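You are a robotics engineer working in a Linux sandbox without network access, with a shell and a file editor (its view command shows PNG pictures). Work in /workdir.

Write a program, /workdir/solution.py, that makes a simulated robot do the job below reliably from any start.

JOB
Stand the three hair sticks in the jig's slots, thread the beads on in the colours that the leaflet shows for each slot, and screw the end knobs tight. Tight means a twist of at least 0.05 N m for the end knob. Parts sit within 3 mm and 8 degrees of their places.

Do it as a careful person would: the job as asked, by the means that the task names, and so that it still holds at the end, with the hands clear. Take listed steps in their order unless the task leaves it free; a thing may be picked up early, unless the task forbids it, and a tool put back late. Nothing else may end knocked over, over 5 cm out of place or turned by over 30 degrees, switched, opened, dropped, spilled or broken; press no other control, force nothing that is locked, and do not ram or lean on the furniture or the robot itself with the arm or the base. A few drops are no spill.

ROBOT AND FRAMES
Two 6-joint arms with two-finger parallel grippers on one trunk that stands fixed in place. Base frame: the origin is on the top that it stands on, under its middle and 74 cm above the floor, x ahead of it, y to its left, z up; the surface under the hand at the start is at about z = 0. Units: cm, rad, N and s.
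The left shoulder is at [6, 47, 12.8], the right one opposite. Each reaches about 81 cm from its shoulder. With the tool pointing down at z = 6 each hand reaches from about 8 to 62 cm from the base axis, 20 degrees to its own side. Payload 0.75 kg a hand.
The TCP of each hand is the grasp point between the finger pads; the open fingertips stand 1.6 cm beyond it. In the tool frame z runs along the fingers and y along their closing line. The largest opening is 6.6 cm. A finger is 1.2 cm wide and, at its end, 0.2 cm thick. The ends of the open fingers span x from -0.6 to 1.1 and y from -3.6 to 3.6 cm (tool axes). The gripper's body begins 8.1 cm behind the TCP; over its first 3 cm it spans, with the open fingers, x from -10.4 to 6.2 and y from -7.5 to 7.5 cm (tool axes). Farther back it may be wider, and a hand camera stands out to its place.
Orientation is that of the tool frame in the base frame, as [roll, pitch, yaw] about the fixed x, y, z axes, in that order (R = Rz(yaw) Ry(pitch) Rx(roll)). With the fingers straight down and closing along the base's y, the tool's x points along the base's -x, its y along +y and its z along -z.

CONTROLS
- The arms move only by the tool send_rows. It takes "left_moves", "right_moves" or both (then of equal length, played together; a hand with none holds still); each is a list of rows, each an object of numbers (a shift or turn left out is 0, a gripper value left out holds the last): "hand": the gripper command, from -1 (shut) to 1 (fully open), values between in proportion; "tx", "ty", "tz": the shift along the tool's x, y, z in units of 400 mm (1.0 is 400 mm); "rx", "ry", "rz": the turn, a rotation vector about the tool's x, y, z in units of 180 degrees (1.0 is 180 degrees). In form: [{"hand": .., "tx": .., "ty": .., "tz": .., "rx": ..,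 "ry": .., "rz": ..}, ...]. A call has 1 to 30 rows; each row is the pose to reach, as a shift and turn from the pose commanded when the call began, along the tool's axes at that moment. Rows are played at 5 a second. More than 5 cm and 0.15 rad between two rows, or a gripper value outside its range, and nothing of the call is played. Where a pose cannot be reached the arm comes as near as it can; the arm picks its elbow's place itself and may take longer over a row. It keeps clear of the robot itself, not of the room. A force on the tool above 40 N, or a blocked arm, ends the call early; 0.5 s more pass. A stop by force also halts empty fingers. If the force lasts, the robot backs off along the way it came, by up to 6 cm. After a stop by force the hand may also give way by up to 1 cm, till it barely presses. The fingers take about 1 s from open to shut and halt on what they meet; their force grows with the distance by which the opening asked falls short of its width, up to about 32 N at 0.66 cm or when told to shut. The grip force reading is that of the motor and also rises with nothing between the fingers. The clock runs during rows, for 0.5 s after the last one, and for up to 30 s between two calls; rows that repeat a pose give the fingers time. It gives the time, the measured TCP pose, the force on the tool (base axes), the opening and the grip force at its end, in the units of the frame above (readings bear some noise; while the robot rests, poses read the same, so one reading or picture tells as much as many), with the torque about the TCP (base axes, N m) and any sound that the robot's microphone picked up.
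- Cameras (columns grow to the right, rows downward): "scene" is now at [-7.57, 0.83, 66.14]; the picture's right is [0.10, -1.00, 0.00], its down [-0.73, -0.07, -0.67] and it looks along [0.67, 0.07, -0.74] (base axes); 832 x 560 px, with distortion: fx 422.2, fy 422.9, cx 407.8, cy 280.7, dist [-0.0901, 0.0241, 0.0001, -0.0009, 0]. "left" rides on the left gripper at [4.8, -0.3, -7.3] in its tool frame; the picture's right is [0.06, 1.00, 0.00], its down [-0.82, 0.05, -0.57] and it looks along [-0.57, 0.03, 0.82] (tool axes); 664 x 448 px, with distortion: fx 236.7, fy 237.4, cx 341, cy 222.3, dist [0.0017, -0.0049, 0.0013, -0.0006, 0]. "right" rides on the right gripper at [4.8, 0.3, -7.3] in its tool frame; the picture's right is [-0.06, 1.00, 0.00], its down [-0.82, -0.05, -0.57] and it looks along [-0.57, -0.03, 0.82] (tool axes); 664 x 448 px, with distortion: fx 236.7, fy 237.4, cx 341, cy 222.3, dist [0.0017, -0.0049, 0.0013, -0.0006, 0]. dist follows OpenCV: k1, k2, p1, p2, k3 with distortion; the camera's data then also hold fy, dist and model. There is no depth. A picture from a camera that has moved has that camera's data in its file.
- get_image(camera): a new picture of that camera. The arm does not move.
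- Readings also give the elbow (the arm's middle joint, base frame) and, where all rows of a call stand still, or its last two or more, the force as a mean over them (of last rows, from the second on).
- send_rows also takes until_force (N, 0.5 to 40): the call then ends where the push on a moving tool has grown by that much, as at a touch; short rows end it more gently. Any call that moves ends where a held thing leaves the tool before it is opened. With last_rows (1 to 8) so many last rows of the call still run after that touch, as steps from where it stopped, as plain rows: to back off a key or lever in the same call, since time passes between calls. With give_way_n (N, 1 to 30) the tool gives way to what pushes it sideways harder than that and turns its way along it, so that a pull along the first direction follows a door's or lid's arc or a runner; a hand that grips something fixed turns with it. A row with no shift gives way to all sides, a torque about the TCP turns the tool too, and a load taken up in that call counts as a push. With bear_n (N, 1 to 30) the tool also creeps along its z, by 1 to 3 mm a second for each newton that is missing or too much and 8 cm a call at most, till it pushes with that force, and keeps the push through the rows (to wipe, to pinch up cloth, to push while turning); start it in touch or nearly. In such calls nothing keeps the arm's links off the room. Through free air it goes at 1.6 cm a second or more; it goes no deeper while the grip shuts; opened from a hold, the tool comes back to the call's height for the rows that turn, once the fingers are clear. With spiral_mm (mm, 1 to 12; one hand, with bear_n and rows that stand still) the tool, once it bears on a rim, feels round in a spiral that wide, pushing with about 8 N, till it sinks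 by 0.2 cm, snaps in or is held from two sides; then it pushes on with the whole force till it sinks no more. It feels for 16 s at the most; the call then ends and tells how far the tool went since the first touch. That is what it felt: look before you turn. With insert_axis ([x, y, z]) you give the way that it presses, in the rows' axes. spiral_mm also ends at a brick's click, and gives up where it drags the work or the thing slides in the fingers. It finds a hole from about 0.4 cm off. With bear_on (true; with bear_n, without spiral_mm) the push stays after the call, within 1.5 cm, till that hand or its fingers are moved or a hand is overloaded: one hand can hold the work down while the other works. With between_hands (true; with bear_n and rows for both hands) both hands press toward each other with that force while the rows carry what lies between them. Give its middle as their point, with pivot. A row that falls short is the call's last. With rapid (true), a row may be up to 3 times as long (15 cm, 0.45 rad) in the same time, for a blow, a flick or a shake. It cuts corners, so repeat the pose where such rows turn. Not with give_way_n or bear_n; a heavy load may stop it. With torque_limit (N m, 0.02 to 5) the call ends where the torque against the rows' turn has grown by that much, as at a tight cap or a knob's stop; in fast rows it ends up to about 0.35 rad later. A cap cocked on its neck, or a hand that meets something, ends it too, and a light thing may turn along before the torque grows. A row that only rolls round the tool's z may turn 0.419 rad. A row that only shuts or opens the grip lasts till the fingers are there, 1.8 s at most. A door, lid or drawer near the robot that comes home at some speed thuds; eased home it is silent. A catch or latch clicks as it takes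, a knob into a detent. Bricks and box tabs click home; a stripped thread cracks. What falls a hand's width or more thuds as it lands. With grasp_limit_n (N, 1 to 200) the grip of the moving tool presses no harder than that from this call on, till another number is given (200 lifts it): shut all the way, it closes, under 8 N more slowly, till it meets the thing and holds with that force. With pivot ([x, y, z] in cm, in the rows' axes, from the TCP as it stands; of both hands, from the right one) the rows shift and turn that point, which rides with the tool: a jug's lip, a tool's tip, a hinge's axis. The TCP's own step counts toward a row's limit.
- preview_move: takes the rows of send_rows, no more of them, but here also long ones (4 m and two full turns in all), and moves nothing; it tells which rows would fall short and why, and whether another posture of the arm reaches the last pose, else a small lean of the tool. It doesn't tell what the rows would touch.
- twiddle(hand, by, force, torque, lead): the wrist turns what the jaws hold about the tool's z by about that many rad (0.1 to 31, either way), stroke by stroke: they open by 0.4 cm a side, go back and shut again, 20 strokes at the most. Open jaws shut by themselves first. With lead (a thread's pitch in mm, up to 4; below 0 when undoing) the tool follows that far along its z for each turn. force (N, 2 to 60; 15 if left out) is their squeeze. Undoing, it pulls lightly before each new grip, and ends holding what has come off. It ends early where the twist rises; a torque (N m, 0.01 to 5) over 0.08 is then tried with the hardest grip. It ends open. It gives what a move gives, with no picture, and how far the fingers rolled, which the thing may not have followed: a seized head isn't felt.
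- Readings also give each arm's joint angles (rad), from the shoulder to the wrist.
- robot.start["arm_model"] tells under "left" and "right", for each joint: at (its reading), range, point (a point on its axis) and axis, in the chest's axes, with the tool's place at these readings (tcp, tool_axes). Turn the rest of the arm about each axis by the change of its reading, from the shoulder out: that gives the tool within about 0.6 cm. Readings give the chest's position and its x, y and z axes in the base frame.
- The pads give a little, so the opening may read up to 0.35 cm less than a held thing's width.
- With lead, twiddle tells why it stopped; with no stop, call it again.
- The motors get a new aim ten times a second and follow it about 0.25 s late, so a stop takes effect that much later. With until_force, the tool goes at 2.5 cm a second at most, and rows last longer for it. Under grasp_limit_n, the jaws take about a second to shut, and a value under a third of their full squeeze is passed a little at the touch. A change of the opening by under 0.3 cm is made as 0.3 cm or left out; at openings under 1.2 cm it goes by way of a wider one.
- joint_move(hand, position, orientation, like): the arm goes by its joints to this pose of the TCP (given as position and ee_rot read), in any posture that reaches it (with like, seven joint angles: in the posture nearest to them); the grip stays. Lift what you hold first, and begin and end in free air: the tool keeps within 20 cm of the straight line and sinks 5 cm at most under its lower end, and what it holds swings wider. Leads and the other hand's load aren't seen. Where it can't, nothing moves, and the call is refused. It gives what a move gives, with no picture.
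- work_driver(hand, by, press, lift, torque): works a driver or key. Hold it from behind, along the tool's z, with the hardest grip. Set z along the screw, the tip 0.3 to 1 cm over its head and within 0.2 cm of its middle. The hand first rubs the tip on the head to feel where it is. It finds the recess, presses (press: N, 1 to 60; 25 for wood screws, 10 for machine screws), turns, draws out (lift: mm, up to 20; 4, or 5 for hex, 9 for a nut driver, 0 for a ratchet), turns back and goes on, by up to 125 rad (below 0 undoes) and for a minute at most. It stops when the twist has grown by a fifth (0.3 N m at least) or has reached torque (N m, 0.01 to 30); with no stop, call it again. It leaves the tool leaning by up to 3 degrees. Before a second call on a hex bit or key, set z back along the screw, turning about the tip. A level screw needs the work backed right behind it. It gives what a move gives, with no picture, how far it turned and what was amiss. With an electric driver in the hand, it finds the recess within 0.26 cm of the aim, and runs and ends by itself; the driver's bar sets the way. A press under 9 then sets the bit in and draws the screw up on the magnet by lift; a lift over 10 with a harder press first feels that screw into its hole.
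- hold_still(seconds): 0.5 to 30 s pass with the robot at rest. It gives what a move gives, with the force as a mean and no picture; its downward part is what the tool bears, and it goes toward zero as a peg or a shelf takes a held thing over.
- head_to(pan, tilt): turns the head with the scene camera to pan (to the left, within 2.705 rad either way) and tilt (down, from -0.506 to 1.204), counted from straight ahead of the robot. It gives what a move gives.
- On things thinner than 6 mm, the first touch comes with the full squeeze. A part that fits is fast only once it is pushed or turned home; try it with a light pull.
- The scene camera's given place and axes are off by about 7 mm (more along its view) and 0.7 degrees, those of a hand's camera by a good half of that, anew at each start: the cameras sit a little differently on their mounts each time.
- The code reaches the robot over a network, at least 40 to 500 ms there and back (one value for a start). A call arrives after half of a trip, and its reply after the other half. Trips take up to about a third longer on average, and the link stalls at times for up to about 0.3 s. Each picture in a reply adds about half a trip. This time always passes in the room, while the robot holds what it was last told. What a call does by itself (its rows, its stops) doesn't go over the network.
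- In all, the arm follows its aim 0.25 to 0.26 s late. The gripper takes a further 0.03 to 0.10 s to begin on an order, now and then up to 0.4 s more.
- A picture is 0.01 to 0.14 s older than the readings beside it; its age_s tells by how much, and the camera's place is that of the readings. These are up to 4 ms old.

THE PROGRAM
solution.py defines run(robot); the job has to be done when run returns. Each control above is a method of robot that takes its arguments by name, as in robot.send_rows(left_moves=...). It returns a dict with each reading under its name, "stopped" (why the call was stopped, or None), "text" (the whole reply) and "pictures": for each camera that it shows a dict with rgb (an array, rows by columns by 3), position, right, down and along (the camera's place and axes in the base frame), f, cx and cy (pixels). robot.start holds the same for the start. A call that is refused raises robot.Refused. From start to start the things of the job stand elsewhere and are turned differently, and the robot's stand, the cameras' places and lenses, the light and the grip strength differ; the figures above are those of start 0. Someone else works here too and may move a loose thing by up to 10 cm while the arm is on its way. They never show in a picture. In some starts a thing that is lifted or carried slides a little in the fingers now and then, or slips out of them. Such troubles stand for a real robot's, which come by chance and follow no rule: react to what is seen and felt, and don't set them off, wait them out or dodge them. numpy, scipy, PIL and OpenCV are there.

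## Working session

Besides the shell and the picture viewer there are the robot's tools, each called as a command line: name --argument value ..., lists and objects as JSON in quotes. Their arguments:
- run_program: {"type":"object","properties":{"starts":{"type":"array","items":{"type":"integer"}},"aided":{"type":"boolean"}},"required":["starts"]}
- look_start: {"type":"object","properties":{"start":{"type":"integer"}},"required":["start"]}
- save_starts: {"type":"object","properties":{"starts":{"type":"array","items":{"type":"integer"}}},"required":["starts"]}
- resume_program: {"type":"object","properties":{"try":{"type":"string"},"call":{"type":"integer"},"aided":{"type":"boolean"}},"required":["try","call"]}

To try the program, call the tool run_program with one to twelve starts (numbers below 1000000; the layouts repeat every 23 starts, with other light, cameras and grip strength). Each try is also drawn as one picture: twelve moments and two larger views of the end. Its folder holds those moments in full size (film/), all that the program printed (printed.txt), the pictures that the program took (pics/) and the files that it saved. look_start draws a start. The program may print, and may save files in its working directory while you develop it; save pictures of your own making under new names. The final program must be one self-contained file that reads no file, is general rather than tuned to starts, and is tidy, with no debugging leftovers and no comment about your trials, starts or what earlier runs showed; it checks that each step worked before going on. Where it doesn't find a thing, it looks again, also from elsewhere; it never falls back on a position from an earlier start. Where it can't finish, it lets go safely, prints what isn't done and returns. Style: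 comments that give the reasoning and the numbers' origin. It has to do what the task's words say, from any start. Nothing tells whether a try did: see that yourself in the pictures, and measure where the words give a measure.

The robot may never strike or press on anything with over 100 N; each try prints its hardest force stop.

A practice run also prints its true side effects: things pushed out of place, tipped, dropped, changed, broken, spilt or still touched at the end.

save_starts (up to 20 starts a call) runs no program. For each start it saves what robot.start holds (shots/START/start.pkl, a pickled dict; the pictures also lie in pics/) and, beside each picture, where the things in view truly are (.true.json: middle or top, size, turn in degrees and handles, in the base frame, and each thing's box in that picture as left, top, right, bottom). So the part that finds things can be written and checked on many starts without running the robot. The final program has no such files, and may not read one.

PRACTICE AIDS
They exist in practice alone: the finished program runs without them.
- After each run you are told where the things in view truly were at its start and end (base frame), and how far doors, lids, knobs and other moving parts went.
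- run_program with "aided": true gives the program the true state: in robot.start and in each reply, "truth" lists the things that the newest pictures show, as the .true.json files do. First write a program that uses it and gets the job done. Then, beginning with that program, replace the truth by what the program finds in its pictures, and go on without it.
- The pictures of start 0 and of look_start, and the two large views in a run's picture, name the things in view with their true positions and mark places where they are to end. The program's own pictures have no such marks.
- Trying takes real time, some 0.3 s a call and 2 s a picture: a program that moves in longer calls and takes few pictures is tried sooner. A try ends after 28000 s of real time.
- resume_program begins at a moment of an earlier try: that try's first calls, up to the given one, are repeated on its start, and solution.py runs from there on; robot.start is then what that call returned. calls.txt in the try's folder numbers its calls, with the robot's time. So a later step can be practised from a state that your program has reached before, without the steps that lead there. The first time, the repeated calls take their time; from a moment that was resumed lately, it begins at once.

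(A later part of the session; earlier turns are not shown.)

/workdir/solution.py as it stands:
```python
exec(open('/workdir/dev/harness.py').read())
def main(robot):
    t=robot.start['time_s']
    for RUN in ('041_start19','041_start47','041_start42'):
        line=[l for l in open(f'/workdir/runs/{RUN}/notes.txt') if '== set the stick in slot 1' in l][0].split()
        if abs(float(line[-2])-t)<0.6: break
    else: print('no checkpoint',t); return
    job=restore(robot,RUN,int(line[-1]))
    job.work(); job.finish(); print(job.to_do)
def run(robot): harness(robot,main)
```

resume_program --try "runs/041_start42" --call 893

```text
start 42: the program ran to its end; ended at 1650 s after 59 calls; force stops 0; side effects: none; picture: runs/043_start42/film.png
truly, at the start (base frame, cm): hair stick middle [33.4, 38.0, 8.6], turned -68.0 degrees; green bead middle [15.5, 22.4, 0.6], turned -134.0 degrees; white bead middle [17.5, 37.4, 0.6], turned 118.0 degrees; pink bead middle [36.5, -9.2, 0.6], turned -111.0 degrees; white bead middle [26.2, 0.4, 0.6], turned 99.0 degrees; hair stick middle [38.0, 38.2, 8.6], turned -133.0 degrees; blue bead middle [26.8, 36.0, 0.6], turned -91.0 degrees; yellow bead middle [27.2, -6.2, 0.6], turned 1.0 degrees; blue bead middle [45.5, 4.1, 0.6], turned 95.0 degrees; white bead middle [11.9, -3.5, 0.6], turned -29.0 degrees; hair stick middle [42.9, 38.0, 8.6], turned -23.0 degrees; pink bead middle [25.4, 24.1, 0.6], turned -151.0 degrees; green bead middle [18.2, 5.9, 0.6], turned 163.0 degrees; yellow bead middle [28.6, 31.8, 0.6], turned 13.0 degrees; pink bead middle [13.7, 16.0, 0.6], turned 93.0 degrees; end knob middle [33.0, -2.8, 0.7], turned -83.0 degrees
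truly, at the end (base frame, cm): hair stick middle [33.1, 11.2, 9.0], turned -90.0 degrees; green bead middle [33.1, 11.2, 13.2], turned -85.0 degrees; white bead middle [33.1, 17.0, 15.6], turned 173.0 degrees; pink bead middle [33.1, 22.9, 14.4], turned -7.0 degrees; white bead middle [33.1, 22.9, 13.2], turned 156.0 degrees; hair stick middle [33.0, 17.0, 9.0], turned -88.0 degrees; blue bead middle [33.1, 17.0, 12.0], turned -119.0 degrees; yellow bead middle [33.2, 11.2, 14.4], turned 159.0 degrees; blue bead middle [33.1, 17.0, 14.4], turned -122.0 degrees; white bead middle [33.1, 22.9, 15.6], turned 26.0 degrees; hair stick middle [33.0, 22.8, 9.0], turned -89.0 degrees; pink bead middle [33.1, 11.2, 12.0], turned 7.0 degrees; green bead middle [33.1, 22.9, 12.0], turned -89.0 degrees; yellow bead middle [33.1, 17.0, 13.2], turned 41.0 degrees; pink bead middle [33.2, 11.2, 15.6], turned 179.0 degrees; end knob middle [33.1, 17.0, 16.9], turned -36.0 degrees
[]
calls 59 cpu 3
```

resume_program --try "runs/041_start47" --call 971

```text
start 47: the program ran to its end; ended at 1794 s after 36 calls; force stops 0; side effects: none; picture: runs/044_start47/film.png
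truly, at the start (base frame, cm): hair stick middle [28.7, 40.4, 8.6], turned -67.0 degrees; green bead middle [29.7, -8.6, 0.6], turned 159.0 degrees; white bead middle [34.3, 33.4, 0.6], turned 71.0 degrees; pink bead middle [26.9, -4.0, 0.6], turned 169.0 degrees; white bead middle [45.5, 40.6, 0.6], turned -120.0 degrees; hair stick middle [33.3, 40.6, 8.6], turned -132.0 degrees; blue bead middle [24.1, 16.4, 0.6], turned -117.0 degrees; yellow bead middle [38.5, -1.7, 0.6], turned 146.0 degrees; blue bead middle [24.1, 27.7, 0.6], turned 27.0 degrees; white bead middle [33.8, -7.1, 0.6], turned -178.0 degrees; hair stick middle [38.2, 40.5, 8.6], turned -22.0 degrees; pink bead middle [34.3, 47.1, 0.6], turned -3.0 degrees; green bead middle [43.4, 13.1, 0.6], turned -30.0 degrees; yellow bead middle [13.8, 35.1, 0.6], turned 158.0 degrees; pink bead middle [18.9, 29.5, 0.6], turned 41.0 degrees; end knob middle [46.6, 8.8, 0.7], turned -61.0 degrees
truly, at the end (base frame, cm): hair stick middle [33.0, 11.2, 9.0], turned -90.0 degrees; green bead middle [33.1, 22.8, 12.0], turned -179.0 degrees; white bead middle [33.1, 22.8, 15.6], turned 145.0 degrees; pink bead middle [32.9, 11.1, 12.0], turned -159.0 degrees; white bead middle [33.1, 22.8, 13.2], turned -119.0 degrees; hair stick middle [33.0, 17.0, 9.0], turned -91.0 degrees; blue bead middle [33.0, 16.9, 12.0], turned 57.0 degrees; yellow bead middle [33.0, 16.9, 13.2], turned -69.0 degrees; blue bead middle [33.0, 16.9, 14.4], turned -128.0 degrees; white bead middle [33.1, 16.9, 15.6], turned -36.0 degrees; hair stick middle [33.0, 22.8, 9.0], turned -92.0 degrees; pink bead middle [32.9, 11.2, 15.6], turned -13.0 degrees; green bead middle [32.9, 11.2, 13.2], turned 85.0 degrees; yellow bead middle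 [32.9, 11.2, 14.4], turned -178.0 degrees; pink bead middle [33.1, 22.7, 14.4], turned 109.0 degrees; end knob middle [33.1, 22.8, 16.9], turned 80.0 degrees
[]
calls 36 cpu 3
```

```bash
cd /workdir && cp hist/built_a.py solution.py; for r in runs/04[2-4]_*; do echo $r; grep -E "\| (lean|upright|TROUBLE)" $r/notes.txt | cut -c1-100; done
```

```text
runs/042_start19
7| lean 0 [-0.29  0.41  0.  ] [0.05 0.01 0.  ]
14| upright [-0.04  0.06  0.06] 1.35
17| lean 0 [0.   0.03 0.  ] [0.05 0.01 0.  ]
23| lean 1 [-0.02  0.33  0.  ] [ 0.06 -0.01  0.  ]
27| upright [-0.01  0.03 -0.  ] 1.35
30| lean 1 [-0.06 -0.03  0.  ] [ 0.06 -0.01  0.  ]
36| lean 2 [ 0.06 -0.03  0.  ] [ 0.05 -0.01  0.  ]
runs/043_start42
7| lean 0 [0.17 0.14 0.  ] [ 0.07 -0.01  0.  ]
14| upright [-0.02 -0.   -0.01] 1.37
17| lean 0 [0.09 0.11 0.  ] [ 0.07 -0.01  0.  ]
23| lean 1 [0.03 0.39 0.  ] [ 0.07 -0.    0.  ]
29| upright [ 0.02 -0.01 -0.08] 1.34
32| lean 1 [ 0.18 -0.02  0.  ] [ 0.07 -0.    0.  ]
40| upright [-0.07  0.04 -0.14] 1.34
43| lean 1 [0.03 0.04 0.  ] [ 0.07 -0.    0.  ]
49| lean 2 [0.02 0.33 0.  ] [0.05 0.   0.  ]
54| upright [ 0.02 -0.03  0.02] 1.34
57| lean 2 [0.13 0.04 0.  ] [0.05 0.   0.  ]
runs/044_start47
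7| lean 0 [0.   0.28 0.  ] [ 0.1  -0.02  0.  ]
12| upright [ 0.02  0.   -0.01] 1.34
15| lean 0 [-0.03 -0.02  0.  ] [ 0.1  -0.02  0.  ]
21| lean 1 [ 0.04 -0.02  0.  ] [ 0.1  -0.01  0.  ]
27| lean 2 [ 0.02 -0.16  0.  ] [ 0.09 -0.    0.  ]
31| upright [0.03 0.02 0.11] 1.34
34| lean 2 [-0.04 -0.02  0.  ] [ 0.09 -0.    0.  ]
```

```bash
cd /workdir && python dev/build.py && awk 'length>120{print FILENAME": "FNR": "length}' solution.py; grep -nE "open\(|pickle|traceback|truth|note\(|checkpoint" solution.py; diff hist/built_a.py solution.py
```

```text
unused attrs set()
unused consts ['MORPH_CLOSE', 'INTER_LINEAR', 'MORPH_BLACKHAT', 'BORDER_REPLICATE']
2401 lines; long: []
689c689
<         self.sure, self.failures = False, 0
---
>         self.sure, self.failures, self.tried = False, 0, []         # tried: the grasps that did not get it
910,912c910,914
<         # Each arm's foot plate and turret, and the head's post; only the hands can meet these.
<         self.robot = np.vstack([post_points(*arm.shoulder[:2], radius, top) for arm in arms
<                                 for radius, top in ((11, 1.5), (7.6, 17))] + [post_points(0, 0, 5.5, 30)])
---
>         # The head's post and each arm's foot and turret (x, y, radius, top); only the hands can meet these.
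>         # A foot counts as large as the space that the robot keeps its hands out of, which preview_move tells.
>         self.posts = np.array([(0, 0, 5.5, 30)] + [(*arm.shoulder[:2], *size) for arm in arms
>                                                    for size in ((10.7, 9), (7.6, 17))])
>         self.robot = np.vstack([post_points(*post) for post in self.posts])
928a931,933
>     def on_robot(self, point):
>         return np.any(norm(self.posts[:, :2] - point[:2]) < self.posts[:, 2])
> 
939c944
<         points, tall = np.vstack([things, self.robot]), things[things[:, 2] > 4]
---
>         points, tall = np.vstack([things, self.robot + arm.shift]), things[things[:, 2] > 4]
972a978,983
>     def way_out(self, arm, opening, load, without):
>         """The short step, sideways and upwards, that gives a hemmed-in hand the most room."""
>         steps = [arm.straight(moved(arm.tool(), shift)) for shift in ring(2.5, 1, 12)]
>         return max(filter(None, steps), default=[arm.q],
>                    key=lambda path: sum(self.clearance(arm, [q], opening, load, without) for q in path))
> 
1054,1055c1065,1066
<         q = arm.solve(goal)
<         if not arm.in_step and self.room.clearance(arm, [arm.q], arm.width, self.load, without) > 2:
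---
>         q, hand = arm.solve(goal), (max(arm.width, opening or 0), self.load, without)
>         if not arm.in_step and self.room.clearance(arm, [arm.q], *hand) > 2:
1057,1058c1068,1071
<         path = None if q is None else self.room.route(
<             arm, q, max(arm.width, opening or 0), self.load, without, margin)
---
>         path = None if q is None else self.room.route(arm, q, *hand, margin)
>         if path is None and self.room.clearance(arm, [arm.q], *hand) < 0.3:
>             arm.follow(self.room.way_out(arm, *hand), speed=1.2, free=False)
>             path = None if q is None else self.room.route(arm, q, *hand, margin)
1789c1802
<             if self.room.ground(found.place) == ground:
---
>             if self.room.ground(found.place) == ground and not self.room.on_robot(found.place):
1874a1888
>             cost += sum(0.9 for old in part.tried if abs(wrap(yaw - old[0])) < 0.7 and abs(tilt - old[1]) < 0.2)
1906a1921
>         part.tried.append(way)
1935,1936c1950,1953
<         """Fits the part between the fingers. If it has slid between the views, the last one counts."""
<         part = self.held
---
>         """Fits the part between the fingers. If it has slid between the views, the last one counts.
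> 
>         Where its outline is faint, it is enough that narrow and wide searches end at the same place."""
>         part, fits = self.held, []
1938,1942c1955,1961
<             fit = Fit(part.edges(True), [(view, arm.mount) for view in use], part.frame,
<                       slack * np.array([0.15, 0.04, 0.1, 0.02, 0.06, 0.04]), (10 * slack, 4, 2, 1.5),
<                       pivot=pose(position=part.place))
<             if fit.support > 0.5:
<                 part.frame = fit.frame
---
>             fits.append(Fit(part.edges(True), [(view, arm.mount) for view in use], part.frame,
>                             slack * np.array([0.15, 0.04, 0.1, 0.02, 0.06, 0.04]), (10 * slack, 4, 2, 1.5),
>                             pivot=pose(position=part.place)))
>             agreed = len(fits) == 3 and np.ptp([fit.frame[:3, 3] for fit in fits], axis=0).max() < 0.1
>             best = max(fits, key=lambda fit: fit.support)
>             if best.support > (0.42 if agreed else 0.5):
>                 part.frame = best.frame
2231c2250,2258
<     def straighten(self, slot):
---
>     def sight_knob(self, slot, yaw):
>         """Where the arm sees a knob, and how far that is off its place over the slot."""
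>         knob, view = self.part_on(slot, LAYERS), self.look_down(slot, yaw)
>         place = find_topmost(view, knob)
>         if place is None:
>             raise Trouble("the knob was not made out on its pin")
>         return np.array([place, (apply(self.bench.drift(view), place) - knob.place) * [1, 1, 0]])
> 
>     def straighten(self, slot, yaw):
2234,2235c2261,2264
<         Seen at a slant a knob seems 0.08 farther off than it is: views from opposite sides differ by twice that."""
<         bench, arm, knob, extra = self.bench, self.arm, self.part_on(slot, LAYERS), np.zeros(3)
---
>         Seen at a slant a knob seems about 0.1 farther off than it is; views from opposite sides tell how much."""
>         bench, arm, extra = self.bench, self.arm, np.zeros(3)
>         behind, seen = (self.sight_knob(slot, side) for side in (yaw + np.pi, yaw))
>         bias = (seen[1] - behind[1]) / 2
2237,2243c2266,2267
<             view = self.look_down(slot)
<             place = find_topmost(view, knob)
<             if place is None:
<                 raise Trouble("the knob is not on its pin")
<             place = place - 0.08 * unit((place - view.camera[:3, 3]) * [1, 1, 0])
<             lean = (apply(bench.drift(view), place) - knob.place) * [1, 1, 0]
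<             if norm(lean) < 0.19 + 0.015 * attempt:
---
>             place, lean = (self.sight_knob(slot, yaw) if attempt else seen) - bias
>             if norm(lean) < 0.13 + 0.02 * attempt:
2325,2326c2349,2350
<     def straighten(self, _attempt, slot):
<         self.pins.straighten(slot)
---
>     def straighten(self, attempt, slot):
>         self.pins.straighten(slot, 0.2 * attempt)       # glare on the knob changes with the side it is seen from
2343c2367
<             for attempt in range(7):
---
>             for attempt in range(9):
```

```bash
cd /workdir && cp solution.py hist/built_b.py && md5sum solution.py
```

```text
06a5316969ccbf38236c2a5a9e425944  solution.py
```

run_program --starts '[22,111,112,113,115,116,117,118]'

```text
start 22: the program ran to its end; ended at 1640 s after 911 calls; force stops 0; side effects: none; picture: runs/045_start22/film.png
truly, at the start (base frame, cm): hair stick middle [28.8, 36.0, 8.6], turned -63.0 degrees; green bead middle [11.3, 18.3, 0.6], turned 142.0 degrees; white bead middle [21.8, 29.0, 0.6], turned -41.0 degrees; pink bead middle [28.2, 3.1, 0.6], turned 138.0 degrees; white bead middle [6.4, 34.2, 0.6], turned 37.0 degrees; hair stick middle [33.3, 36.5, 8.6], turned -128.0 degrees; blue bead middle [45.6, 11.9, 0.6], turned -137.0 degrees; yellow bead middle [20.4, -2.5, 0.6], turned -113.0 degrees; blue bead middle [44.2, 33.0, 0.6], turned -160.0 degrees; white bead middle [41.7, -5.3, 0.6], turned -70.0 degrees; hair stick middle [38.2, 36.9, 8.6], turned -18.0 degrees; pink bead middle [7.1, 19.2, 0.6], turned -35.0 degrees; green bead middle [25.5, 25.1, 0.6], turned -11.0 degrees; yellow bead middle [10.8, 26.1, 0.6], turned 44.0 degrees; pink bead middle [16.5, 8.3, 0.6], turned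 24.0 degrees; end knob middle [43.2, 22.3, 0.7], turned -178.0 degrees
truly, at the end (base frame, cm): hair stick middle [33.0, 11.3, 9.0], turned -89.0 degrees; green bead middle [33.0, 11.3, 13.2], turned -180.0 degrees; white bead middle [33.1, 22.8, 13.2], turned 15.0 degrees; pink bead middle [33.0, 11.3, 15.6], turned -151.0 degrees; white bead middle [33.1, 17.1, 15.6], turned 119.0 degrees; hair stick middle [33.0, 17.0, 9.0], turned -90.0 degrees; blue bead middle [33.1, 17.1, 14.4], turned -1.0 degrees; yellow bead middle [33.1, 11.3, 14.4], turned -37.0 degrees; blue bead middle [33.1, 17.0, 12.0], turned 62.0 degrees; white bead middle [33.1, 22.7, 15.6], turned 118.0 degrees; hair stick middle [33.1, 22.8, 9.0], turned -90.0 degrees; pink bead middle [33.1, 22.8, 14.4], turned 52.0 degrees; green bead middle [33.1, 22.8, 12.0], turned 179.0 degrees; yellow bead middle [33.1, 17.1, 13.2], turned 119.0 degrees; pink bead middle [33.0, 11.4, 12.0], turned 100.0 degrees; end knob middle [33.1, 17.0, 16.9], turned -139.0 degrees
The job is done.

start 111: the program ran to its end; ended at 1438 s after 914 calls; force stops 0; side effects: none; picture: runs/045_start111/film.png
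truly, at the start (base frame, cm): hair stick middle [33.4, 38.0, 8.6], turned -68.0 degrees; green bead middle [15.5, 22.4, 0.6], turned -134.0 degrees; white bead middle [17.6, 37.4, 0.6], turned 118.0 degrees; pink bead middle [36.5, -9.2, 0.6], turned -111.0 degrees; white bead middle [26.2, 0.4, 0.6], turned 99.0 degrees; hair stick middle [38.0, 38.2, 8.6], turned -133.0 degrees; blue bead middle [26.8, 36.0, 0.6], turned -91.0 degrees; yellow bead middle [27.2, -6.2, 0.6], turned 1.0 degrees; blue bead middle [45.5, 4.1, 0.6], turned 95.0 degrees; white bead middle [11.9, -3.5, 0.6], turned -29.0 degrees; hair stick middle [42.9, 38.0, 8.6], turned -23.0 degrees; pink bead middle [25.4, 24.1, 0.6], turned -151.0 degrees; green bead middle [18.2, 5.9, 0.6], turned 163.0 degrees; yellow bead middle [28.6, 31.8, 0.6], turned 13.0 degrees; pink bead middle [13.7, 16.0, 0.6], turned 93.0 degrees; end knob middle [33.0, -2.8, 0.7], turned -83.0 degrees
truly, at the end (base frame, cm): hair stick middle [32.9, 11.1, 9.0], turned -92.0 degrees; green bead middle [32.9, 11.1, 13.2], turned -95.0 degrees; white bead middle [33.0, 22.8, 15.6], turned -163.0 degrees; pink bead middle [33.0, 22.8, 14.4], turned 34.0 degrees; white bead middle [33.0, 22.8, 13.2], turned 158.0 degrees; hair stick middle [32.9, 17.0, 9.0], turned -91.0 degrees; blue bead middle [32.9, 17.0, 12.0], turned -122.0 degrees; yellow bead middle [32.9, 17.0, 13.2], turned -15.0 degrees; blue bead middle [32.9, 17.0, 14.4], turned -3.0 degrees; white bead middle [32.8, 17.0, 15.6], turned 15.0 degrees; hair stick middle [33.0, 22.8, 9.0], turned -91.0 degrees; pink bead middle [32.9, 11.1, 12.0], turned -21.0 degrees; green bead middle [33.0, 22.8, 12.0], turned -88.0 degrees; yellow bead middle [32.9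, 11.1, 14.4], turned -21.0 degrees; pink bead middle [32.9, 11.1, 15.6], turned 153.0 degrees; end knob middle [32.9, 11.1, 16.9], turned -32.0 degrees
The job is done.

start 112: the program ran to its end; ended at 1398 s after 891 calls; force stops 0; side effects: none; picture: runs/045_start112/film.png
truly, at the start (base frame, cm): hair stick middle [29.3, 39.4, 8.6], turned -61.0 degrees; green bead middle [14.2, 3.4, 0.6], turned 154.0 degrees; white bead middle [48.8, 46.5, 0.6], turned -150.0 degrees; pink bead middle [38.8, -2.7, 0.6], turned 149.0 degrees; white bead middle [17.7, 17.9, 0.6], turned 145.0 degrees; hair stick middle [33.8, 40.1, 8.6], turned -126.0 degrees; blue bead middle [43.5, 18.0, 0.6], turned 159.0 degrees; yellow bead middle [32.2, -3.3, 0.6], turned 53.0 degrees; blue bead middle [45.8, 25.0, 0.6], turned -75.0 degrees; white bead middle [54.2, -9.3, 0.6], turned 103.0 degrees; hair stick middle [38.7, 40.5, 8.6], turned -16.0 degrees; pink bead middle [39.6, 34.0, 0.6], turned -107.0 degrees; green bead middle [23.4, 25.0, 0.6], turned 16.0 degrees; yellow bead middle [16.8, 29.1, 0.6], turned 116.0 degrees; pink bead middle [44.7, 12.3, 0.6], turned 167.0 degrees; end knob middle [32.4, 2.4, 0.7], turned -54.0 degrees
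truly, at the end (base frame, cm): hair stick middle [33.0, 11.2, 9.0], turned -91.0 degrees; green bead middle [33.1, 11.2, 13.2], turned 178.0 degrees; white bead middle [33.0, 17.1, 15.6], turned -163.0 degrees; pink bead middle [33.0, 11.1, 15.6], turned -7.0 degrees; white bead middle [33.0, 22.8, 13.2], turned -158.0 degrees; hair stick middle [33.0, 17.0, 9.0], turned -90.0 degrees; blue bead middle [33.0, 17.1, 14.4], turned -126.0 degrees; yellow bead middle [33.0, 17.1, 13.2], turned 110.0 degrees; blue bead middle [33.0, 17.1, 12.0], turned 57.0 degrees; white bead middle [33.1, 22.8, 15.6], turned -120.0 degrees; hair stick middle [33.0, 22.8, 9.0], turned -90.0 degrees; pink bead middle [33.0, 22.8, 14.4], turned -95.0 degrees; green bead middle [33.0, 22.7, 12.0], turned -2.0 degrees; yellow bead middle [33.0, 11.1, 14.4], turned 171.0 degrees; pink bead middle [33.0, 11.1, 12.0], turned -121.0 degrees; end knob middle [33.0, 17.1, 16.9], turned -4.0 degrees
The job is done.

start 113: the program ran to its end; ended at 1490 s after 918 calls; force stops 0; side effects: none; picture: runs/045_start113/film.png
truly, at the start (base frame, cm): hair stick middle [35.4, 42.8, 8.6], turned -49.0 degrees; green bead middle [18.8, -0.7, 0.6], turned -62.0 degrees; white bead middle [34.8, 30.6, 0.6], turned -21.0 degrees; pink bead middle [43.3, 5.5, 0.6], turned -3.0 degrees; white bead middle [24.1, 2.8, 0.6], turned -178.0 degrees; hair stick middle [39.7, 44.4, 8.6], turned -114.0 degrees; blue bead middle [24.0, 9.0, 0.6], turned -148.0 degrees; yellow bead middle [17.7, -5.7, 0.6], turned -11.0 degrees; blue bead middle [40.9, 9.1, 0.6], turned -63.0 degrees; white bead middle [43.5, 1.6, 0.6], turned -176.0 degrees; hair stick middle [44.4, 45.9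, 8.6], turned -4.0 degrees; pink bead middle [28.7, 41.3, 0.6], turned 55.0 degrees; green bead middle [21.1, 19.0, 0.6], turned -78.0 degrees; yellow bead middle [20.5, 28.7, 0.6], turned 173.0 degrees; pink bead middle [13.4, 17.5, 0.6], turned -100.0 degrees; end knob middle [27.6, 1.1, 0.7], turned -76.0 degrees
truly, at the end (base frame, cm): hair stick middle [33.0, 11.2, 9.0], turned -90.0 degrees; green bead middle [33.1, 11.2, 13.2], turned 5.0 degrees; white bead middle [32.9, 22.7, 13.2], turned -62.0 degrees; pink bead middle [33.1, 11.2, 12.0], turned 74.0 degrees; white bead middle [33.1, 17.0, 15.6], turned -139.0 degrees; hair stick middle [33.0, 17.0, 9.0], turned -90.0 degrees; blue bead middle [33.1, 17.0, 14.4], turned -123.0 degrees; yellow bead middle [33.1, 11.2, 14.4], turned 70.0 degrees; blue bead middle [33.1, 17.0, 12.0], turned -1.0 degrees; white bead middle [32.9, 22.8, 15.6], turned 114.0 degrees; hair stick middle [33.0, 22.8, 9.0], turned -90.0 degrees; pink bead middle [32.9, 22.7, 14.4], turned 20.0 degrees; green bead middle [33.0, 22.8, 12.0], turned 2.0 degrees; yellow bead middle [33.1, 17.0, 13.2], turned -146.0 degrees; pink bead middle [33.1, 11.3, 15.6], turned -21.0 degrees; end knob middle [33.0, 17.0, 16.9], turned -25.0 degrees
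The job is done.

start 115: the program ran to its end; ended at 1707 s after 962 calls; force stops 0; side effects: none; picture: runs/045_start115/film.png
truly, at the start (base frame, cm): hair stick middle [29.3, 40.2, 8.6], turned -66.0 degrees; green bead middle [36.2, 2.2, 0.6], turned 155.0 degrees; white bead middle [45.8, 31.3, 0.6], turned -161.0 degrees; pink bead middle [44.6, -0.5, 0.6], turned -46.0 degrees; white bead middle [45.9, 35.8, 0.6], turned 124.0 degrees; hair stick middle [33.8, 40.5, 8.6], turned -131.0 degrees; blue bead middle [25.3, 8.1, 0.6], turned -64.0 degrees; yellow bead middle [39.9, -8.3, 0.6], turned -71.0 degrees; blue bead middle [32.2, 32.1, 0.6], turned 19.0 degrees; white bead middle [48.4, -10.3, 0.6], turned -110.0 degrees; hair stick middle [38.8, 40.6, 8.6], turned -21.0 degrees; pink bead middle [44.8, 40.0, 0.6], turned 142.0 degrees; green bead middle [40.5, 14.0, 0.6], turned -53.0 degrees; yellow bead middle [41.8, 9.2, 0.6], turned 57.0 degrees; pink bead middle [28.4, -2.7, 0.6], turned -164.0 degrees; end knob middle [31.8, -1.7, 0.7], turned -160.0 degrees
truly, at the end (base frame, cm): hair stick middle [32.9, 11.2, 9.0], turned -89.0 degrees; green bead middle [33.0, 22.7, 12.0], turned -179.0 degrees; white bead middle [33.1, 22.7, 15.6], turned -71.0 degrees; pink bead middle [32.9, 11.2, 15.6], turned -73.0 degrees; white bead middle [33.1, 22.7, 13.2], turned 86.0 degrees; hair stick middle [32.9, 17.0, 9.0], turned -91.0 degrees; blue bead middle [32.9, 17.0, 14.4], turned 122.0 degrees; yellow bead middle [32.9, 17.1, 13.2], turned 58.0 degrees; blue bead middle [32.9, 17.0, 12.0], turned 56.0 degrees; white bead middle [32.8, 17.0, 15.6], turned 84.0 degrees; hair stick middle [33.0, 22.8, 9.0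], turned -91.0 degrees; pink bead middle [33.0, 11.2, 12.0], turned 120.0 degrees; green bead middle [32.9, 11.2, 13.2], turned -92.0 degrees; yellow bead middle [33.0, 11.1, 14.4], turned 95.0 degrees; pink bead middle [33.1, 22.7, 14.4], turned -167.0 degrees; end knob middle [32.9, 11.2, 16.9], turned -106.0 degrees
The job is done.

start 116: the program ran to its end; ended at 1456 s after 934 calls; force stops 0; side effects: none; picture: runs/045_start116/film.png
truly, at the start (base frame, cm): hair stick middle [28.7, 40.4, 8.6], turned -67.0 degrees; green bead middle [29.7, -8.6, 0.6], turned 159.0 degrees; white bead middle [34.3, 33.4, 0.6], turned 71.0 degrees; pink bead middle [26.9, -4.0, 0.6], turned 169.0 degrees; white bead middle [45.5, 40.6, 0.6], turned -120.0 degrees; hair stick middle [33.3, 40.6, 8.6], turned -132.0 degrees; blue bead middle [24.1, 16.4, 0.6], turned -117.0 degrees; yellow bead middle [38.5, -1.7, 0.6], turned 146.0 degrees; blue bead middle [24.1, 27.7, 0.6], turned 27.0 degrees; white bead middle [33.8, -7.1, 0.6], turned -178.0 degrees; hair stick middle [38.2, 40.5, 8.6], turned -22.0 degrees; pink bead middle [34.3, 47.1, 0.6], turned -3.0 degrees; green bead middle [43.4, 13.1, 0.6], turned -30.0 degrees; yellow bead middle [13.8, 35.1, 0.6], turned 158.0 degrees; pink bead middle [18.9, 29.5, 0.6], turned 41.0 degrees; end knob middle [46.6, 8.8, 0.7], turned -61.0 degrees
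truly, at the end (base frame, cm): hair stick middle [33.0, 11.2, 9.0], turned -90.0 degrees; green bead middle [33.0, 22.8, 12.0], turned -173.0 degrees; white bead middle [33.0, 22.8, 13.2], turned 113.0 degrees; pink bead middle [33.0, 22.8, 14.4], turned -119.0 degrees; white bead middle [33.0, 22.8, 15.6], turned -116.0 degrees; hair stick middle [33.1, 17.0, 9.0], turned -89.0 degrees; blue bead middle [33.1, 17.1, 14.4], turned 47.0 degrees; yellow bead middle [33.1, 17.1, 13.2], turned -84.0 degrees; blue bead middle [33.1, 17.1, 12.0], turned 179.0 degrees; white bead middle [33.1, 17.1, 15.6], turned -30.0 degrees; hair stick middle [33.0, 22.8, 9.0], turned 90.0 degrees; pink bead middle [33.0, 11.1, 15.6], turned 17.0 degrees; green bead middle [33.0, 11.1, 13.2], turned 90.0 degrees; yellow bead middle [33.0, 11.1, 14.4], turned -165.0 degrees; pink bead middle [33.0, 11.1, 12.0], turned 82.0 degrees; end knob middle [33.0, 11.1, 16.9], turned 82.0 degrees
The job is done.

start 117: the program ran to its end; ended at 1567 s after 1021 calls; force stops 0; side effects: none; picture: runs/045_start117/film.png
truly, at the start (base frame, cm): hair stick middle [38.3, 36.4, 8.6], turned -93.0 degrees; green bead middle [49.6, -0.8, 0.6], turned 63.0 degrees; white bead middle [24.4, 22.1, 0.6], turned -114.0 degrees; pink bead middle [42.0, -0.4, 0.6], turned 134.0 degrees; white bead middle [28.3, 18.6, 0.6], turned 84.0 degrees; hair stick middle [42.4, 34.6, 8.6], turned -158.0 degrees; blue bead middle [49.1, 3.4, 0.6], turned -91.0 degrees; yellow bead middle [28.2, -3.8, 0.6], turned -51.0 degrees; blue bead middle [30.1, 40.1, 0.6], turned -25.0 degrees; white bead middle [41.2, -7.5, 0.6], turned -85.0 degrees; hair stick middle [46.8, 32.4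, 8.6], turned -48.0 degrees; pink bead middle [22.4, 13.5, 0.6], turned 87.0 degrees; green bead middle [30.6, 25.0, 0.6], turned -133.0 degrees; yellow bead middle [17.0, 20.9, 0.6], turned -35.0 degrees; pink bead middle [46.8, 14.4, 0.6], turned -41.0 degrees; end knob middle [48.0, 8.0, 0.7], turned -85.0 degrees
truly, at the end (base frame, cm): hair stick middle [38.0, 11.2, 9.0], turned -92.0 degrees; green bead middle [37.9, 11.1, 13.2], turned 86.0 degrees; white bead middle [37.9, 22.8, 15.6], turned -61.0 degrees; pink bead middle [37.9, 22.8, 14.4], turned 162.0 degrees; white bead middle [37.9, 22.8, 13.2], turned 144.0 degrees; hair stick middle [37.9, 17.0, 9.0], turned -91.0 degrees; blue bead middle [37.8, 17.0, 14.4], turned -5.0 degrees; yellow bead middle [37.8, 17.0, 13.2], turned 8.0 degrees; blue bead middle [37.9, 17.0, 12.0], turned -3.0 degrees; white bead middle [37.8, 16.9, 15.6], turned -159.0 degrees; hair stick middle [38.0, 22.8, 9.0], turned -91.0 degrees; pink bead middle [37.9, 11.1, 15.6], turned 141.0 degrees; green bead middle [37.9, 22.8, 12.0], turned -3.0 degrees; yellow bead middle [37.9, 11.1, 14.4], turned 19.0 degrees; pink bead middle [38.0, 11.2, 12.0], turned -16.0 degrees; end knob middle [37.9, 11.1, 16.9], turned 17.0 degrees
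The job is done.

start 118: the program ran to its end; ended at 1753 s after 1167 calls; force stops 0; side effects: none; picture: runs/045_start118/film.png
truly, at the start (base frame, cm): hair stick middle [33.9, 39.5, 8.6], turned -70.0 degrees; green bead middle [53.2, -7.5, 0.6], turned 172.0 degrees; white bead middle [25.3, 31.6, 0.6], turned -149.0 degrees; pink bead middle [50.4, -0.6, 0.6], turned 169.0 degrees; white bead middle [49.8, 32.5, 0.6], turned 58.0 degrees; hair stick middle [38.5, 39.5, 8.6], turned -135.0 degrees; blue bead middle [19.3, 19.2, 0.6], turned 137.0 degrees; yellow bead middle [21.0, 5.3, 0.6], turned 48.0 degrees; blue bead middle [26.8, 25.5, 0.6], turned 172.0 degrees; white bead middle [27.3, -3.2, 0.6], turned -167.0 degrees; hair stick middle [43.4, 39.1, 8.6], turned -25.0 degrees; pink bead middle [49.9, 19.4, 0.6], turned 44.0 degrees; green bead middle [33.6, 0.9, 0.6], turned 114.0 degrees; yellow bead middle [19.9, 36.7, 0.6], turned 167.0 degrees; pink bead middle [47.9, 23.2, 0.6], turned 58.0 degrees; end knob middle [50.2, 15.3, 0.7], turned -63.0 degrees
truly, at the end (base frame, cm): hair stick middle [38.0, 11.2, 9.0], turned -90.0 degrees; green bead middle [38.0, 11.2, 13.2], turned 84.0 degrees; white bead middle [37.9, 22.8, 15.6], turned -107.0 degrees; pink bead middle [38.1, 11.2, 15.6], turned -63.0 degrees; white bead middle [37.9, 22.8, 13.2], turned -153.0 degrees; hair stick middle [38.0, 17.0, 9.0], turned -91.0 degrees; blue bead middle [38.1, 17.1, 14.4], turned 180.0 degrees; yellow bead middle [38.1, 17.1, 13.2], turned 126.0 degrees; blue bead middle [38.0, 17.1, 12.0], turned -116.0 degrees; white bead middle [38.1, 17.1, 15.6], turned -95.0 degrees; hair stick middle [37.9, 22.8, 9.0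], turned 92.0 degrees; pink bead middle [37.9, 22.8, 14.4], turned 132.0 degrees; green bead middle [37.9, 22.8, 12.0], turned 179.0 degrees; yellow bead middle [38.1, 11.3, 14.4], turned -106.0 degrees; pink bead middle [38.1, 11.3, 12.0], turned 99.0 degrees; end knob middle [37.9, 22.8, 16.9], turned 77.0 degrees
While trying to stand a stick in slot 1: the blade did not go into the slot.
While trying to stand a stick in slot 1: the blade was not made out.
While trying to thread bead 1 in slot 1: the green part is no longer in place.
While trying to screw the knob tight in slot 3: the left hand cannot reach [32.6  2.   6.6].
The job is done.
```

```bash
cd /workdir && md5sum solution.py hist/built_b.py && cat runs/045_start118/printed.txt
```

```text
06a5316969ccbf38236c2a5a9e425944  solution.py
06a5316969ccbf38236c2a5a9e425944  hist/built_b.py
While trying to stand a stick in slot 1: the blade did not go into the slot.
While trying to stand a stick in slot 1: the blade was not made out.
While trying to thread bead 1 in slot 1: the green part is no longer in place.
While trying to screw the knob tight in slot 3: the left hand cannot reach [32.6  2.   6.6].
The job is done.
```

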